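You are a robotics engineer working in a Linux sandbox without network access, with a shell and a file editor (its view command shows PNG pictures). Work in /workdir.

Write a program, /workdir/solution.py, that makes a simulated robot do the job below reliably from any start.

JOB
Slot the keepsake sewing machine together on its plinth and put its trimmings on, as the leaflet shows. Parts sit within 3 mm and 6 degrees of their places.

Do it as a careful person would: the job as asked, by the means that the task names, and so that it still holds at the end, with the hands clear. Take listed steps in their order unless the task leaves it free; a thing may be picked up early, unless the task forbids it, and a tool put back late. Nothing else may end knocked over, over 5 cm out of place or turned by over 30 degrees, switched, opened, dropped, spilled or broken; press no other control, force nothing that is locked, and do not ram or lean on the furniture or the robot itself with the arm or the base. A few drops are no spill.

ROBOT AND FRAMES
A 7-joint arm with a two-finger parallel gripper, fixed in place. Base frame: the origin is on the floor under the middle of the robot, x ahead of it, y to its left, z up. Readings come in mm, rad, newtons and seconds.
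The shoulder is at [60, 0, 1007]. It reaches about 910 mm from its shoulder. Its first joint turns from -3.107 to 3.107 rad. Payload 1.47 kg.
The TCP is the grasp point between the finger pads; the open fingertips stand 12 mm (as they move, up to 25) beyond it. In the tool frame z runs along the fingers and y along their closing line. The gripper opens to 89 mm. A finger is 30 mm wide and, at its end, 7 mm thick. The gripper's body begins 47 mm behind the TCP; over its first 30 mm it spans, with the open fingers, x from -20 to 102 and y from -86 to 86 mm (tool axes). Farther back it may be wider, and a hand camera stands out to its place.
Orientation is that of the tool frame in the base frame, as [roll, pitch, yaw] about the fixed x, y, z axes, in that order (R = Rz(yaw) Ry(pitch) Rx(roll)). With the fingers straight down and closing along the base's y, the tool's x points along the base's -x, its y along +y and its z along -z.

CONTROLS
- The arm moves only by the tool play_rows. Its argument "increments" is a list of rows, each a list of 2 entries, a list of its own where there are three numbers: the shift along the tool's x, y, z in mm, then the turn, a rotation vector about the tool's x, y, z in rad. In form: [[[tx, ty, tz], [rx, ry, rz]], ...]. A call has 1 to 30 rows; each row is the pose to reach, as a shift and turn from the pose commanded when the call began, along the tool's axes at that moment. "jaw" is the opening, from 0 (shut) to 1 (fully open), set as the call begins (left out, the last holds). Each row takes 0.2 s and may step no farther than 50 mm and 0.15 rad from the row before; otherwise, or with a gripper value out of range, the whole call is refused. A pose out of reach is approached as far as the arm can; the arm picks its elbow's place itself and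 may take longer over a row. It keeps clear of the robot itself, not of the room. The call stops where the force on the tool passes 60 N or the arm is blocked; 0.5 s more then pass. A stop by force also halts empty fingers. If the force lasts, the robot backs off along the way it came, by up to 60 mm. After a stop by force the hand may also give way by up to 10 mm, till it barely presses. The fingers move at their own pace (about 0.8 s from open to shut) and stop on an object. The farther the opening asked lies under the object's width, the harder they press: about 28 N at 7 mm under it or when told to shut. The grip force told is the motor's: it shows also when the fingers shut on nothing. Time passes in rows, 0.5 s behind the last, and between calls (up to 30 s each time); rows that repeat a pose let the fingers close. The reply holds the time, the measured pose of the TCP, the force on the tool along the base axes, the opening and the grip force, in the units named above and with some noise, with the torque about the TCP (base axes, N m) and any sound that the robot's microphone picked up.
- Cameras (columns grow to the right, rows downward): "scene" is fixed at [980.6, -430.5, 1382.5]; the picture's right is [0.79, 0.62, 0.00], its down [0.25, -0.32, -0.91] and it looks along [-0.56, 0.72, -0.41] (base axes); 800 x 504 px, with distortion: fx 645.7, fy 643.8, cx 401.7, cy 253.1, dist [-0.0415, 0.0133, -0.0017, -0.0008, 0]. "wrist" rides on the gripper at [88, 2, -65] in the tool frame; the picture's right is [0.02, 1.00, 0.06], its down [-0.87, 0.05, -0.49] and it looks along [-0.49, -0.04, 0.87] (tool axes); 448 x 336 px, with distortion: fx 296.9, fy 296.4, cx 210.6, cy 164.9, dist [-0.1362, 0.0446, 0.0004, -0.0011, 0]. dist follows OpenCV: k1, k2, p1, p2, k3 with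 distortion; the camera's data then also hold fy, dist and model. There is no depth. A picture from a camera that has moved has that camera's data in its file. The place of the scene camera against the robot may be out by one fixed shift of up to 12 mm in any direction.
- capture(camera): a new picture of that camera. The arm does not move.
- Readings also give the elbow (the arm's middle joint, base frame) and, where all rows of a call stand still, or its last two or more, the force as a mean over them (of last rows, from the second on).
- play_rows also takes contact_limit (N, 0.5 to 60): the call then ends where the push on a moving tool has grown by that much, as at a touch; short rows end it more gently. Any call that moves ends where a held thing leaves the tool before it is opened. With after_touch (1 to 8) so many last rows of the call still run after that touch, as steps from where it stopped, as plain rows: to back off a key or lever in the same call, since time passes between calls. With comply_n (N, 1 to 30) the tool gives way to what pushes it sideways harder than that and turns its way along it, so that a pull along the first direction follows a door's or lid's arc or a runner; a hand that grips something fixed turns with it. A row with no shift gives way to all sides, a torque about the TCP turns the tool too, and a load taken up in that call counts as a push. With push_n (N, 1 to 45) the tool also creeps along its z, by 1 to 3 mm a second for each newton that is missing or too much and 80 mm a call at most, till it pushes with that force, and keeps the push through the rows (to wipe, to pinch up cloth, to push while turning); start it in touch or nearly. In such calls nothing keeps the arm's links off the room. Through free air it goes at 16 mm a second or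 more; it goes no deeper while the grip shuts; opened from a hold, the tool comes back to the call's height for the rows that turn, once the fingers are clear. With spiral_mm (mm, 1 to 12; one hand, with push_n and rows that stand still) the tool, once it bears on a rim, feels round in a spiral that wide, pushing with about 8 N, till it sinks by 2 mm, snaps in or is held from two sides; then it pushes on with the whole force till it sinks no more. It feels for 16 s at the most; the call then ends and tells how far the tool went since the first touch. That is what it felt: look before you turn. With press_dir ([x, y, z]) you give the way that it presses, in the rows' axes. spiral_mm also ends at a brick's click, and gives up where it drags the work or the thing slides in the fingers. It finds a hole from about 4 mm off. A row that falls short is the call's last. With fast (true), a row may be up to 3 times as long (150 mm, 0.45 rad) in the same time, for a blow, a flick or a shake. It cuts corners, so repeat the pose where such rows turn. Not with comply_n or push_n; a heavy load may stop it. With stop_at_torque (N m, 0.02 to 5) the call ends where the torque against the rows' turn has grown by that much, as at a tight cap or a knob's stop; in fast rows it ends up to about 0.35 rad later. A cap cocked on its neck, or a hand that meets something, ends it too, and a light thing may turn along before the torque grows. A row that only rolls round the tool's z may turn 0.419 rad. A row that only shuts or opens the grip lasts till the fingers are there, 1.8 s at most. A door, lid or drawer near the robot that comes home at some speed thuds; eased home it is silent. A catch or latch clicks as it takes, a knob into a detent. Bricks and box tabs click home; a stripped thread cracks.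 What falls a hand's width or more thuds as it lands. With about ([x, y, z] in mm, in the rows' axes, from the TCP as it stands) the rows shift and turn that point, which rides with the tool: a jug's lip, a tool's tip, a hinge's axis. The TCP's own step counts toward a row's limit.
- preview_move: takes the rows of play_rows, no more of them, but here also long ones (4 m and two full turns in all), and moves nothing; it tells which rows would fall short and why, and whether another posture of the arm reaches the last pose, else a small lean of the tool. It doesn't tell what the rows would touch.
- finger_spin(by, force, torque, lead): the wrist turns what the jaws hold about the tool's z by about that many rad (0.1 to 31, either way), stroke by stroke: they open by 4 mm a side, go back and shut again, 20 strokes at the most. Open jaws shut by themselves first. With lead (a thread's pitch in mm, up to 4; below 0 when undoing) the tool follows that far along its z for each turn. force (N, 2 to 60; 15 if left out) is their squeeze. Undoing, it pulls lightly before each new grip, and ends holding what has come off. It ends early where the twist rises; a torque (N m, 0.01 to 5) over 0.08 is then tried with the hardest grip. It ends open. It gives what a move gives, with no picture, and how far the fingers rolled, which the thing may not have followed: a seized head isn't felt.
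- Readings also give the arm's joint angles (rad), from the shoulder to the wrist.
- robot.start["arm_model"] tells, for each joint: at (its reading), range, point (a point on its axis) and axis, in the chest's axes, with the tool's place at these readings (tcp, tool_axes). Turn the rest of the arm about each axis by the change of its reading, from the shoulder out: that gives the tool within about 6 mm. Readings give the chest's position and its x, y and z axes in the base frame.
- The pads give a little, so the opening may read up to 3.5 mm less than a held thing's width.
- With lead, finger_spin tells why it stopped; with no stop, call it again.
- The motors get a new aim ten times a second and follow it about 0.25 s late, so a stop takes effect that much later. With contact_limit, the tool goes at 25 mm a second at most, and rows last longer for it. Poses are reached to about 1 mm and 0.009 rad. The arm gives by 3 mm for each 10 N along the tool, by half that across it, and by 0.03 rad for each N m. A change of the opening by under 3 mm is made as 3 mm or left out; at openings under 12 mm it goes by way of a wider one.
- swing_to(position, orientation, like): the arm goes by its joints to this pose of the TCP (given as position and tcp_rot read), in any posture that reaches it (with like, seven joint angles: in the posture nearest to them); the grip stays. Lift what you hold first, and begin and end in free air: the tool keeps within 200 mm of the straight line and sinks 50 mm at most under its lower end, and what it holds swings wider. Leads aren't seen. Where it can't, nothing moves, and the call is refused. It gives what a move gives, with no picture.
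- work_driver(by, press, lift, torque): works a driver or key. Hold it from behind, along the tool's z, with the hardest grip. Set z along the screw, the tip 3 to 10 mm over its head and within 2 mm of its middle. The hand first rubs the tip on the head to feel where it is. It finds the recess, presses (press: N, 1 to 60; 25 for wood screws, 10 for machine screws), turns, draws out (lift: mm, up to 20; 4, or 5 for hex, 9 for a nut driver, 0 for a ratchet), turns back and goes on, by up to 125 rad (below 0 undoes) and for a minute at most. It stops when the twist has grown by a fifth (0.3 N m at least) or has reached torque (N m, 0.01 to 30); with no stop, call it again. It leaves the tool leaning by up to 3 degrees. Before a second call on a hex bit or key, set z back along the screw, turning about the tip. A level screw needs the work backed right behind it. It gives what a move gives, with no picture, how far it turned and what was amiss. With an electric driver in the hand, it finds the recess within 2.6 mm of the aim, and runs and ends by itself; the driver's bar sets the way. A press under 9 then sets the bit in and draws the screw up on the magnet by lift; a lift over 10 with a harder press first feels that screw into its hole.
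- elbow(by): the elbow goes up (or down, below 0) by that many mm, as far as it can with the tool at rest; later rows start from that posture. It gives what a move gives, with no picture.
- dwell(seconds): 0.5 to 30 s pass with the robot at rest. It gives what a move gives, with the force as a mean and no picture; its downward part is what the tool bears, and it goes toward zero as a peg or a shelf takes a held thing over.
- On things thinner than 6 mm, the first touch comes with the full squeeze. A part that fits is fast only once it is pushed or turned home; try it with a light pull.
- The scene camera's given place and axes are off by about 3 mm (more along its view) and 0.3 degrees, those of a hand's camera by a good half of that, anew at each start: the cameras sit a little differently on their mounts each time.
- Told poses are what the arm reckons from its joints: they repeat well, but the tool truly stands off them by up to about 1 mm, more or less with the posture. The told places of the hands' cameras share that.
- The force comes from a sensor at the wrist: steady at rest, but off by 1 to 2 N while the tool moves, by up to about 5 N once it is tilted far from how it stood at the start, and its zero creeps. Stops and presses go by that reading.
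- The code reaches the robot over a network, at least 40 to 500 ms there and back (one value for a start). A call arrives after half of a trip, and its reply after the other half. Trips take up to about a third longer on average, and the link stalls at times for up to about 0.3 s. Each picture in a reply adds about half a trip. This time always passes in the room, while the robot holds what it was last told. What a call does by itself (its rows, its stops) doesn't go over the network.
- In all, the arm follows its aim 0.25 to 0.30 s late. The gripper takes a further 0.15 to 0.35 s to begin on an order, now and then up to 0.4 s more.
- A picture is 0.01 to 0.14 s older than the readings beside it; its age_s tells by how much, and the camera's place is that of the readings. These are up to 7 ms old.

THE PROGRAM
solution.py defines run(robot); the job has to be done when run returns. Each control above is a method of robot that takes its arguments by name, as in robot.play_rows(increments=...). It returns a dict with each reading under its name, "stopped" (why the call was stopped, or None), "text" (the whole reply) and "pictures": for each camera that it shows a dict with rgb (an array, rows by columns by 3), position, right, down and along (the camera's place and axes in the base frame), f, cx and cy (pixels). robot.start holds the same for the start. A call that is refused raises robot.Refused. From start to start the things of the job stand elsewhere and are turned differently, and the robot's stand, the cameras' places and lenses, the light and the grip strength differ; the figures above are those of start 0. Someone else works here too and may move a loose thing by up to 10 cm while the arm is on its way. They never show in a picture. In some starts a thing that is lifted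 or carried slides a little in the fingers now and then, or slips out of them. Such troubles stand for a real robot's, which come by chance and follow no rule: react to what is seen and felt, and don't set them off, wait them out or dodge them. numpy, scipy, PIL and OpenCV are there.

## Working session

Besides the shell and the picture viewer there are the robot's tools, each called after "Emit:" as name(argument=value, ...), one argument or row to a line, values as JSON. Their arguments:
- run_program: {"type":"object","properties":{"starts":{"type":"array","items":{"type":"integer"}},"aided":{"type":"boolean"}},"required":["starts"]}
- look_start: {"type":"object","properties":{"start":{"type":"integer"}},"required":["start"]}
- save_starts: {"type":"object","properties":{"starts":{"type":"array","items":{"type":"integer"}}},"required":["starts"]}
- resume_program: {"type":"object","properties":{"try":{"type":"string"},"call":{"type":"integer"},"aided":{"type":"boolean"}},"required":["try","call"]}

Start 0 reads:
time_s: 0.0
position: [-46.4, 360.4, 1068.4]
tcp_rot: [-3.141, 0.0, -3.142]
ft_force: [0.0, 0.0, 0.0]
torque: [0.0, 0.0, 0.0]
finger_gap: 88.8
gripper_force: 0.0
joint angles: [1.854, -0.349, 0.003, 2.1, 0.0, 1.391, -1.285]
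elbow: [73.9, -49.2, 1300.1]
chest position: [-0.1, -0.2, 1007.0]
chest axes: [[1.0, 0.0002, 0.0], [-0.0002, 1.0, 0.0], [0.0, 0.0, 1.0]]
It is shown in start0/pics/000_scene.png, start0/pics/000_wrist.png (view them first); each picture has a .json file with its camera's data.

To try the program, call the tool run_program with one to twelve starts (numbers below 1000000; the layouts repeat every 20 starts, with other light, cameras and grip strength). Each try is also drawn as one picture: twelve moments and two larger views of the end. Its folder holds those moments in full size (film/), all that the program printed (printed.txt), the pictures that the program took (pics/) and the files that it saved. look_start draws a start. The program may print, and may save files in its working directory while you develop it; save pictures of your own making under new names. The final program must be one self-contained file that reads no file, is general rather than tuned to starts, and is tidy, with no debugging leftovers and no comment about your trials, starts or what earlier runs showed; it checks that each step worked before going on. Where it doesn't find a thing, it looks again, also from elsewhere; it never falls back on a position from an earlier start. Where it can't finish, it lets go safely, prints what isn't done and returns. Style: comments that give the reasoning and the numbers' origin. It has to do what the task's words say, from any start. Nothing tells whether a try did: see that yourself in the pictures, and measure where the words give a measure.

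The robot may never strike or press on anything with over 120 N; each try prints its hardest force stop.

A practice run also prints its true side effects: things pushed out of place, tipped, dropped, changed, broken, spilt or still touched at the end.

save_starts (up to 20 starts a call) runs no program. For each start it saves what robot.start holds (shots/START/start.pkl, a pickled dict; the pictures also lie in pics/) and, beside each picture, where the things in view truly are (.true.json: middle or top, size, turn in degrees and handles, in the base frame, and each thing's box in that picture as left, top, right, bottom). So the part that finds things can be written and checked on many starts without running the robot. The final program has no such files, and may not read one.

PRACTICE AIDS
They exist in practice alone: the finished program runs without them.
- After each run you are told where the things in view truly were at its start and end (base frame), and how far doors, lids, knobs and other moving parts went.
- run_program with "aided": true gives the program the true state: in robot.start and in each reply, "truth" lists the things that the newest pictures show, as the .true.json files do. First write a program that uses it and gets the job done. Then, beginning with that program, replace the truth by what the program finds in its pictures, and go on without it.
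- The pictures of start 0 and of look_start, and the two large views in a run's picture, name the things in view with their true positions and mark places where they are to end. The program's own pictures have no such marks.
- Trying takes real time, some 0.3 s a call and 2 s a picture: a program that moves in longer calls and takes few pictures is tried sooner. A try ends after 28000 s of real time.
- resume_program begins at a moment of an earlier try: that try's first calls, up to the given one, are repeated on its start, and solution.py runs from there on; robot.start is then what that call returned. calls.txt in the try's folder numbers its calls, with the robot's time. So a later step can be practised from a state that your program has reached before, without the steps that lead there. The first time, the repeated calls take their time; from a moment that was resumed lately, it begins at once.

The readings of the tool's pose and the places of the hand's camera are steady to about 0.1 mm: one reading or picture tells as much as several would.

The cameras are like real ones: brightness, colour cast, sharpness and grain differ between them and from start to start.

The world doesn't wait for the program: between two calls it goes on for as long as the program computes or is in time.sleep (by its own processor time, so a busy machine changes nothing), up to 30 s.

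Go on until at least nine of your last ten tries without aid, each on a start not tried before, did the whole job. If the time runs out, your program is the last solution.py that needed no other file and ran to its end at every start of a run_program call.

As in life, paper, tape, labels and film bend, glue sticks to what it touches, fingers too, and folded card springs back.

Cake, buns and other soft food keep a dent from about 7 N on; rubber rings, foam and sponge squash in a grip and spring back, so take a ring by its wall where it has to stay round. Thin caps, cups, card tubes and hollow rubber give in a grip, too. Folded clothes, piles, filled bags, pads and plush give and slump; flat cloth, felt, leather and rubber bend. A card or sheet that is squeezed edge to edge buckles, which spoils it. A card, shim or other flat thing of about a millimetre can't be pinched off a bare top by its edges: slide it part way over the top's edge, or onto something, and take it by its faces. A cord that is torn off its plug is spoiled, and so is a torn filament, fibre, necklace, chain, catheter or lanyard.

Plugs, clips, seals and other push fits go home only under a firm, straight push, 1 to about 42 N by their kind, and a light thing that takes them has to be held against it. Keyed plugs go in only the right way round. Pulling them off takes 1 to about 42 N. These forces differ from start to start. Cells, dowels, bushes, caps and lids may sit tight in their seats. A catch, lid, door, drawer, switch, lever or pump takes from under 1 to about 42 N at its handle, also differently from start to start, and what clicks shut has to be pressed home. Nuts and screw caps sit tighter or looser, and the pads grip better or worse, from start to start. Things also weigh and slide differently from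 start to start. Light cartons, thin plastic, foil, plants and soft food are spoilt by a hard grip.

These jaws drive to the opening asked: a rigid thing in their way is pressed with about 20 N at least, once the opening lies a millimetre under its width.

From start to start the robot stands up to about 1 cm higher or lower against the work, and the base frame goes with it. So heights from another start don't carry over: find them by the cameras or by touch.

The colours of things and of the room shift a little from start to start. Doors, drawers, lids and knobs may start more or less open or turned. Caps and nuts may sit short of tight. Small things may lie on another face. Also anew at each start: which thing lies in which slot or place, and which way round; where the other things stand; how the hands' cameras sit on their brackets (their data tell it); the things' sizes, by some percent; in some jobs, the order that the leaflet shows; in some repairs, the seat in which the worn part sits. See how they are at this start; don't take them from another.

```bash
cd /workdir; ls -laR . | head -50; cat start0/pics/*.json; nproc; free -g
```

```text
.:
total 16
drwxr-xr-x  4 agent agent 4096 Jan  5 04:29 .
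drwxr-xr-x 22 root  root  4096 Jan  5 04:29 ..
drwxr-xr-x  2 agent agent 4096 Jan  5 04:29 pics
drwxr-xr-x  3 agent agent 4096 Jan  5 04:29 start0

./pics:
total 8
drwxr-xr-x 2 agent agent 4096 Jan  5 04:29 .
drwxr-xr-x 4 agent agent 4096 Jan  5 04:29 ..

./start0:
total 12
drwxr-xr-x 3 agent agent 4096 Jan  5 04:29 .
drwxr-xr-x 4 agent agent 4096 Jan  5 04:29 ..
drwxr-xr-x 2 agent agent 4096 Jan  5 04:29 pics

./start0/pics:
total 748
drwxr-xr-x 2 agent agent   4096 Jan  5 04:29 .
drwxr-xr-x 3 agent agent   4096 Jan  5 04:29 ..
-rw-r--r-- 1 agent agent    275 Jan  1  1970 000_scene.json
-rw-r--r-- 1 agent agent 503649 Jan  1  1970 000_scene.png
-rw-r--r-- 1 agent agent    276 Jan  1  1970 000_wrist.json
-rw-r--r-- 1 agent agent 241922 Jan  1  1970 000_wrist.png
{"position": [980.6, -430.5, 1382.5], "right": [0.7864, 0.6177, 0.0], "down": [0.254, -0.3234, -0.9115], "along": [-0.5631, 0.7168, -0.4112], "f": 645.7, "cx": 401.7, "cy": 253.1, "fy": 643.8, "dist": [-0.0415, 0.0133, -0.0017, -0.0008, 0], "model": "radial", "age_s": 0.078}{"position": [-134.6, 362.5, 1134.4], "right": [-0.0164, 0.998, -0.0615], "down": [0.8729, 0.0443, 0.486], "along": [0.4877, -0.0457, -0.8719], "f": 296.9, "cx": 210.6, "cy": 164.9, "fy": 296.4, "dist": [-0.1362, 0.0446, 0.0004, -0.0011, 0], "model": "radial", "age_s": 0.037}2
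               total        used        free      shared  buff/cache   available
Mem:               3           0           3           0           0           3
Swap:              0           0           0
```

View /workdir/start0/pics/000_scene.png

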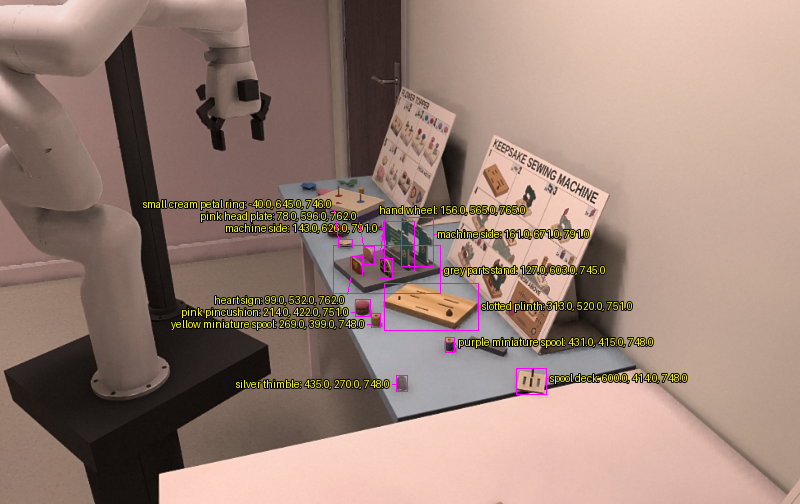

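View /workdir/start0/pics/000_wrist.png

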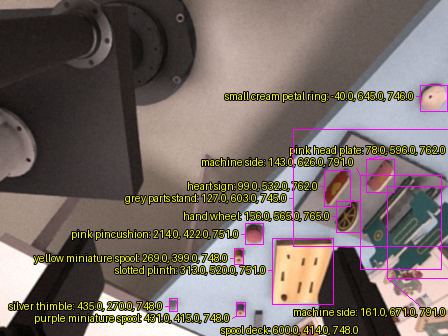

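Emit:
save_starts(
  starts=[0,1,2,3,4,5,6,7,8,9,10,11,12,13,14,15,16,17,18,19],
)

```text
shots/0: start.pkl, pics/000_scene.true.json, pics/000_wrist.true.json
shots/1: start.pkl, pics/000_scene.true.json, pics/000_wrist.true.json
shots/2: start.pkl, pics/000_scene.true.json, pics/000_wrist.true.json
shots/3: start.pkl, pics/000_scene.true.json, pics/000_wrist.true.json
shots/4: start.pkl, pics/000_scene.true.json, pics/000_wrist.true.json
shots/5: start.pkl, pics/000_scene.true.json, pics/000_wrist.true.json
shots/6: start.pkl, pics/000_scene.true.json, pics/000_wrist.true.json
shots/7: start.pkl, pics/000_scene.true.json, pics/000_wrist.true.json
shots/8: start.pkl, pics/000_scene.true.json, pics/000_wrist.true.json
shots/9: start.pkl, pics/000_scene.true.json, pics/000_wrist.true.json
shots/10: start.pkl, pics/000_scene.true.json, pics/000_wrist.true.json
shots/11: start.pkl, pics/000_scene.true.json, pics/000_wrist.true.json
shots/12: start.pkl, pics/000_scene.true.json, pics/000_wrist.true.json
shots/13: start.pkl, pics/000_scene.true.json, pics/000_wrist.true.json
shots/14: start.pkl, pics/000_scene.true.json, pics/000_wrist.true.json
shots/15: start.pkl, pics/000_scene.true.json, pics/000_wrist.true.json
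shots/16: start.pkl, pics/000_scene.true.json, pics/000_wrist.true.json
shots/17: start.pkl, pics/000_scene.true.json, pics/000_wrist.true.json
shots/18: start.pkl, pics/000_scene.true.json, pics/000_wrist.true.json
shots/19: start.pkl, pics/000_scene.true.json, pics/000_wrist.true.json
```

```bash
cd /workdir; ls -R shots | head -30; cat shots/0/pics/*scene.true.json; python -V; python -c "import cv2,scipy,numpy;print(cv2.__version__,scipy.__version__,numpy.__version__)"; pip list 2>/dev/null
```

```text
shots:
0
1
10
11
12
13
14
15
16
17
18
19
2
3
4
5
6
7
8
9

shots/0:
pics
start.pkl

shots/0/pics:
000_scene.json
000_scene.png
000_scene.true.json
{"time_s": 0.0, "things": [{"name": "slotted plinth", "centre": [313.0, 520.0, 751.0], "size": [166.0, 98.0, 27.0], "yaw": 5.0, "tilt": 0, "foot_top_z": [738.0, 765.0], "box": [384, 283, 478, 330]}, {"name": "machine side", "centre": [161.0, 671.0, 791.0], "size": [135.0, 4.0, 97.0], "yaw": -22.0, "tilt": 0, "foot_top_z": [742.0, 839.0], "box": [401, 217, 433, 266]}, {"name": "machine side", "centre": [143.0, 626.0, 791.0], "size": [135.0, 4.0, 97.0], "yaw": -22.0, "tilt": 0, "foot_top_z": [742.0, 839.0], "box": [384, 221, 414, 271]}, {"name": "pink head plate", "centre": [78.0, 596.0, 762.0], "size": [45.0, 4.0, 41.0], "yaw": 158.0, "tilt": 0, "foot_top_z": [741.0, 782.0], "box": [363, 246, 374, 264]}, {"name": "hand wheel", "centre": [156.0, 565.0, 765.0], "size": [51.0, 4.0, 47.0], "yaw": 158.0, "tilt": 0, "foot_top_z": [741.0, 788.0], "box": [379, 258, 392, 278]}, {"name": "heart sign", "centre": [99.0, 532.0, 762.0], "size": [53.0, 4.0, 40.0], "yaw": 158.0, "tilt": 0, "foot_top_z": [742.0, 782.0], "box": [351, 256, 362, 275]}, {"name": "spool deck", "centre": [600.0, 414.0, 748.0], "size": [53.0, 45.0, 21.0], "yaw": 112.0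, "tilt": 0, "foot_top_z": [738.0, 759.0], "box": [516, 368, 546, 394]}, {"name": "yellow miniature spool", "centre": [269.0, 399.0, 748.0], "size": [18.0, 18.0, 21.0], "yaw": 158.0, "tilt": 0, "foot_top_z": [738.0, 759.0], "box": [371, 313, 380, 327]}, {"name": "purple miniature spool", "centre": [431.0, 415.0, 748.0], "size": [18.0, 18.0, 21.0], "yaw": -68.0, "tilt": 0, "foot_top_z": [738.0, 759.0], "box": [445, 337, 454, 352]}, {"name": "pink pincushion", "centre": [214.0, 422.0, 751.0], "size": [31.0, 31.0, 26.0], "yaw": -109.0, "tilt": 0, "foot_top_z": [738.0, 763.0], "box": [355, 299, 370, 316]}, {"name": "silver thimble", "centre": [435.0, 270.0, 748.0], "size": [18.0, 18.0, 20.0], "yaw": -50.0, "tilt": 0, "foot_top_z": [738.0, 758.0], "box": [396, 375, 407, 391]}, {"name": "small cream petal ring", "centre": [-40.0, 645.0, 746.0], "size": [35.0, 34.0, 14.0], "yaw": 36.0, "tilt": 0, "foot_top_z": [738.0, 754.0], "box": [338, 239, 352, 247]}, {"name": "grey parts stand", "centre": [127.0, 603.0, 745.0], "size": [156.0, 195.0, 16.0], "yaw": -22.0, "tilt": 0, "foot_top_z": [738.0, 753.0], "box": [333, 245, 440, 293]}]}Python 3.13.15
4.12.0 1.16.1 2.3.5
```

```bash
cd /workdir; python -c "
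import pickle,json
s=pickle.load(open('shots/0/start.pkl','rb'))
for k,v in s.items():
    if k!='pictures': print(k,v)
print({k:(v if k!='rgb' else v.shape) for k,v in s['pictures']['wrist'].items()})
for i in range(20):
    print('---',i)
    d={}
    for c in ['scene','wrist']:
        for t in json.load(open(f'shots/{i}/pics/000_{c}.true.json'))['things']:
            d[(t['name'],tuple(t['centre']))]=t
    for t in d.values(): print('  ',t['name'],t['centre'],t['size'],t['yaw'],t['tilt'],t['foot_top_z'],{k:v for k,v in t.items() if k not in ['name','centre','size','yaw','tilt','foot_top_z','box']} or '')
    if i>3:break
"
python -c "
import cv2,numpy as np
for k in range(0,20,4):
    ims=[cv2.imread(f'/workdir/shots/{i}/pics/000_scene.png') for i in range(k,k+4)]
    print([i.shape for i in ims])
    cv2.imwrite(f'/workdir/pics/m{k}.png',np.vstack([np.hstack(ims[:2]),np.hstack(ims[2:])]))
im=cv2.imread('/workdir/shots/0/pics/000_scene.png')
cv2.imwrite('/workdir/pics/z.png',cv2.resize(im[120:400,300:640],None,fx=4,fy=4,interpolation=cv2.INTER_CUBIC))
"
```

```text
stopped None
text time_s: 0.0
position: [-46.4, 360.4, 1068.4]
tcp_rot: [-3.141, 0.0, -3.142]
ft_force: [0.0, 0.0, 0.0]
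torque: [0.0, 0.0, 0.0]
finger_gap: 88.8
gripper_force: 0.0
joint angles: [1.854, -0.349, 0.003, 2.1, 0.0, 1.391, -1.285]
elbow: [73.9, -49.2, 1300.1]
chest position: [-0.1, -0.2, 1007.0]
chest axes: [[1.0, 0.0002, 0.0], [-0.0002, 1.0, 0.0], [0.0, 0.0, 1.0]]
time_s 0.0
position [-46.4, 360.4, 1068.4]
tcp_rot [-3.141, 0.0, -3.142]
ft_force [0.0, 0.0, 0.0]
torque [0.0, 0.0, 0.0]
finger_gap 88.8
gripper_force 0.0
joint angles [1.854, -0.349, 0.003, 2.1, 0.0, 1.391, -1.285]
elbow [73.9, -49.2, 1300.1]
chest position [-0.1, -0.2, 1007.0]
chest axes [[1.0, 0.0002, 0.0], [-0.0002, 1.0, 0.0], [0.0, 0.0, 1.0]]
arm_model {'at': [1.85354, -0.34976, 0.00401, 2.10033, 0.00087, 1.39103, -1.28439], 'range': [[-3.05433, 3.05433], [-2.02458, 2.05949], [-3.05433, 3.05433], [-0.05236, 3.15905], [-3.05433, 3.05433], [-1.65806, 3.10669], [-3.05433, 3.05433]], 'point': [[60.0, 0.0, 0.0], [60.0, 0.0, 0.0], [88.0, -96.4, 275.3], [74.0, -49.1, 293.3], [-25.1, 287.4, 308.3], [-25.1, 287.4, 308.3], [-46.5, 360.3, 211.3]], 'axis': [[0.0, 0.0, 1.0], [-0.9603, -0.2789, 0.0], [0.0956, -0.3291, 0.9395], [-0.9592, -0.2826, -0.0014], [-0.2778, 0.9439, -0.1788], [-0.9593, -0.2825, -0.0006], [0.0006, 0.0001, -1.0]], 'slides': [False, False, False, False, False, False, False], 'tcp': [-46.4, 360.4, 61.5], 'tool_axes': [[-1.0, 0.0001, -0.0006], [0.0001, 1.0, 0.0001], [0.0006, 0.0001, -1.0]]}
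{'position': array([-134.6,  362.5, 1134.4]), 'right': array([-0.0164,  0.998 , -0.0615]), 'down': array([0.8729, 0.0443, 0.486 ]), 'along': array([ 0.4877, -0.0457, -0.8719]), 'f': 296.9, 'cx': 210.6, 'cy': 164.9, 'fy': 296.4, 'dist': array([-0.1362,  0.0446,  0.0004, -0.0011,  0.    ]), 'model': 'radial', 'age_s': 0.037, 'rgb': (336, 448, 3)}
--- 0
   slotted plinth [313.0, 520.0, 751.0] [166.0, 98.0, 27.0] 5.0 0 [738.0, 765.0] 
   machine side [161.0, 671.0, 791.0] [135.0, 4.0, 97.0] -22.0 0 [742.0, 839.0] 
   machine side [143.0, 626.0, 791.0] [135.0, 4.0, 97.0] -22.0 0 [742.0, 839.0] 
   pink head plate [78.0, 596.0, 762.0] [45.0, 4.0, 41.0] 158.0 0 [741.0, 782.0] 
   hand wheel [156.0, 565.0, 765.0] [51.0, 4.0, 47.0] 158.0 0 [741.0, 788.0] 
   heart sign [99.0, 532.0, 762.0] [53.0, 4.0, 40.0] 158.0 0 [742.0, 782.0] 
   spool deck [600.0, 414.0, 748.0] [53.0, 45.0, 21.0] 112.0 0 [738.0, 759.0] 
   yellow miniature spool [269.0, 399.0, 748.0] [18.0, 18.0, 21.0] 158.0 0 [738.0, 759.0] 
   purple miniature spool [431.0, 415.0, 748.0] [18.0, 18.0, 21.0] -68.0 0 [738.0, 759.0] 
   pink pincushion [214.0, 422.0, 751.0] [31.0, 31.0, 26.0] -109.0 0 [738.0, 763.0] 
   silver thimble [435.0, 270.0, 748.0] [18.0, 18.0, 20.0] -50.0 0 [738.0, 758.0] 
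   small cream petal ring [-40.0, 645.0, 746.0] [35.0, 34.0, 14.0] 36.0 0 [738.0, 754.0] 
   grey parts stand [127.0, 603.0, 745.0] [156.0, 195.0, 16.0] -22.0 0 [738.0, 753.0] 
--- 1
   slotted plinth [426.0, 371.0, 748.0] [163.0, 96.0, 27.0] -42.0 0 [734.0, 761.0] 
   machine side [314.0, 526.0, 786.0] [132.0, 4.0, 95.0] -34.0 0 [739.0, 834.0] 
   machine side [287.0, 487.0, 786.0] [132.0, 4.0, 95.0] -34.0 0 [739.0, 834.0] 
   pink head plate [286.0, 426.0, 758.0] [44.0, 4.0, 40.0] 146.0 0 [738.0, 778.0] 
   hand wheel [218.0, 472.0, 761.0] [50.0, 4.0, 46.0] 146.0 0 [738.0, 784.0] 
   heart sign [224.0, 406.0, 759.0] [52.0, 4.0, 39.0] 146.0 0 [739.0, 778.0] 
   spool deck [656.0, 235.0, 757.0] [52.0, 44.0, 21.0] -26.0 0 [746.0, 767.0] 
   yellow miniature spool [404.0, 229.0, 745.0] [17.0, 17.0, 21.0] -107.0 0 [734.0, 755.0] 
   purple miniature spool [421.0, 477.0, 745.0] [17.0, 17.0, 21.0] -79.0 0 [734.0, 755.0] 
   pink pincushion [519.0, 183.0, 747.0] [31.0, 31.0, 25.0] -90.0 0 [734.0, 760.0] 
   silver thimble [563.0, 234.0, 744.0] [17.0, 17.0, 20.0] -11.0 0 [734.0, 754.0] 
   grey parts stand [266.0, 468.0, 742.0] [153.0, 192.0, 15.0] -34.0 0 [734.0, 750.0] 
   small cream petal ring [124.0, 536.0, 742.0] [35.0, 34.0, 14.0] 26.0 0 [734.0, 751.0] 
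   leaf spray [219.0, 626.0, 740.0] [59.0, 64.0, 11.0] -43.0 0 [734.0, 747.0] 
   keepsake leaflet [592.0, 490.0, 888.0] [451.0, 156.0, 308.0] -43.0 0 [734.0, 1042.0] 
--- 2
   slotted plinth [411.0, 382.0, 747.0] [162.0, 96.0, 27.0] -35.0 0 [733.0, 760.0] 
   machine side [263.0, 517.0, 785.0] [132.0, 4.0, 95.0] -55.0 0 [738.0, 833.0] 
   machine side [224.0, 489.0, 785.0] [132.0, 4.0, 95.0] -55.0 0 [738.0, 833.0] 
   pink head plate [155.0, 501.0, 757.0] [44.0, 4.0, 40.0] 125.0 0 [737.0, 777.0] 
   hand wheel [202.0, 433.0, 760.0] [50.0, 4.0, 46.0] 125.0 0 [737.0, 783.0] 
   heart sign [137.0, 437.0, 758.0] [52.0, 4.0, 39.0] 125.0 0 [738.0, 777.0] 
   spool deck [556.0, 314.0, 744.0] [52.0, 44.0, 21.0] 16.0 0 [733.0, 754.0] 
   yellow miniature spool [274.0, 291.0, 744.0] [17.0, 17.0, 21.0] -101.0 0 [733.0, 754.0] 
   purple miniature spool [562.0, 163.0, 744.0] [17.0, 17.0, 21.0] -83.0 0 [733.0, 754.0] 
   pink pincushion [458.0, 210.0, 746.0] [31.0, 31.0, 25.0] -158.0 0 [733.0, 759.0] 
   silver thimble [434.0, 460.0, 743.0] [17.0, 17.0, 20.0] 60.0 0 [733.0, 753.0] 
   keepsake leaflet [500.0, 563.0, 881.0] [433.0, 150.0, 296.0] -33.0 0 [733.0, 1029.0] 
   grey rest [535.0, 241.0, 740.0] [76.0, 16.0, 13.0] -88.0 0 [733.0, 746.0] 
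   grey parts stand [198.0, 480.0, 741.0] [153.0, 191.0, 15.0] -55.0 0 [733.0, 749.0] 
   small cream petal ring [31.0, 528.0, 742.0] [38.0, 37.0, 14.0] 36.0 0 [733.0, 750.0] 
--- 3
   slotted plinth [417.0, 404.0, 745.0] [158.0, 93.0, 26.0] -48.0 0 [732.0, 758.0] 
   machine side [268.0, 558.0, 782.0] [128.0, 4.0, 92.0] -49.0 0 [736.0, 828.0] 
   machine side [233.0, 528.0, 782.0] [128.0, 4.0, 92.0] -49.0 0 [736.0, 828.0] 
   pink head plate [165.0, 532.0, 755.0] [43.0, 4.0, 39.0] 131.0 0 [735.0, 774.0] 
   hand wheel [217.0, 471.0, 758.0] [48.0, 4.0, 45.0] 131.0 0 [735.0, 780.0] 
   heart sign [154.0, 469.0, 755.0] [50.0, 4.0, 38.0] 131.0 0 [736.0, 774.0] 
   spool deck [594.0, 320.0, 742.0] [50.0, 43.0, 20.0] -14.0 0 [732.0, 752.0] 
   yellow miniature spool [273.0, 374.0, 742.0] [17.0, 17.0, 20.0] -171.0 0 [732.0, 752.0] 
   purple miniature spool [516.0, 230.0, 742.0] [17.0, 17.0, 20.0] -110.0 0 [732.0, 752.0] 
   pink pincushion [537.0, 347.0, 744.0] [30.0, 30.0, 25.0] 125.0 0 [732.0, 756.0] 
   silver thimble [425.0, 514.0, 741.0] [17.0, 17.0, 19.0] 48.0 0 [732.0, 751.0] 
   grey parts stand [209.0, 516.0, 739.0] [148.0, 186.0, 15.0] -49.0 0 [732.0, 746.0] 
   small cream petal ring [65.0, 551.0, 739.0] [38.0, 37.0, 12.0] 37.0 0 [732.0, 747.0] 
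   keepsake leaflet [534.0, 589.0, 884.0] [448.0, 155.0, 306.0] -32.0 0 [732.0, 1037.0] 
   leaf spray [142.0, 656.0, 738.0] [62.0, 68.0, 12.0] -32.0 0 [732.0, 744.0] 
   large red petal ring [-7.0, 596.0, 741.0] [59.0, 56.0, 15.0] -9.0 0 [732.0, 750.0] 
--- 4
   slotted plinth [397.0, 411.0, 745.0] [159.0, 93.0, 26.0] 135.0 0 [732.0, 758.0] 
   machine side [177.0, 572.0, 783.0] [129.0, 4.0, 92.0] -7.0 0 [737.0, 829.0] 
   machine side [171.0, 525.0, 783.0] [129.0, 4.0, 92.0] -7.0 0 [737.0, 829.0] 
   pink head plate [118.0, 482.0, 755.0] [43.0, 4.0, 39.0] 173.0 0 [736.0, 775.0] 
   hand wheel [198.0, 472.0, 758.0] [49.0, 4.0, 45.0] 173.0 0 [736.0, 781.0] 
   heart sign [153.0, 428.0, 756.0] [50.0, 4.0, 38.0] 173.0 0 [737.0, 775.0] 
   spool deck [393.0, 199.0, 742.0] [50.0, 43.0, 21.0] -39.0 0 [732.0, 753.0] 
   yellow miniature spool [416.0, 290.0, 742.0] [17.0, 17.0, 21.0] -35.0 0 [732.0, 753.0] 
   purple miniature spool [248.0, 282.0, 742.0] [17.0, 17.0, 21.0] -45.0 0 [732.0, 753.0] 
   pink pincushion [292.0, 339.0, 744.0] [30.0, 30.0, 25.0] -157.0 0 [732.0, 757.0] 
   silver thimble [326.0, 284.0, 742.0] [17.0, 17.0, 20.0] 57.0 0 [732.0, 752.0] 
   grey parts stand [161.0, 500.0, 739.0] [149.0, 187.0, 15.0] -7.0 0 [732.0, 747.0] 
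   small cream petal ring [-15.0, 545.0, 740.0] [38.0, 37.0, 14.0] 35.0 0 [732.0, 749.0] 
   leaf spray [66.0, 648.0, 738.0] [55.0, 60.0, 11.0] -34.0 0 [732.0, 744.0] 
   large red petal ring [-85.0, 593.0, 740.0] [57.0, 53.0, 13.0] -11.0 0 [732.0, 748.0] 
   small purple petal ring [-31.0, 683.0, 740.0] [36.0, 34.0, 14.0] 12.0 0 [732.0, 749.0] 
[(504, 800, 3), (504, 800, 3), (504, 800, 3), (504, 800, 3)]
[(504, 800, 3), (504, 800, 3), (504, 800, 3), (504, 800, 3)]
[(504, 800, 3), (504, 800, 3), (504, 800, 3), (504, 800, 3)]
[(504, 800, 3), (504, 800, 3), (504, 800, 3), (504, 800, 3)]
[(504, 800, 3), (504, 800, 3), (504, 800, 3), (504, 800, 3)]
```

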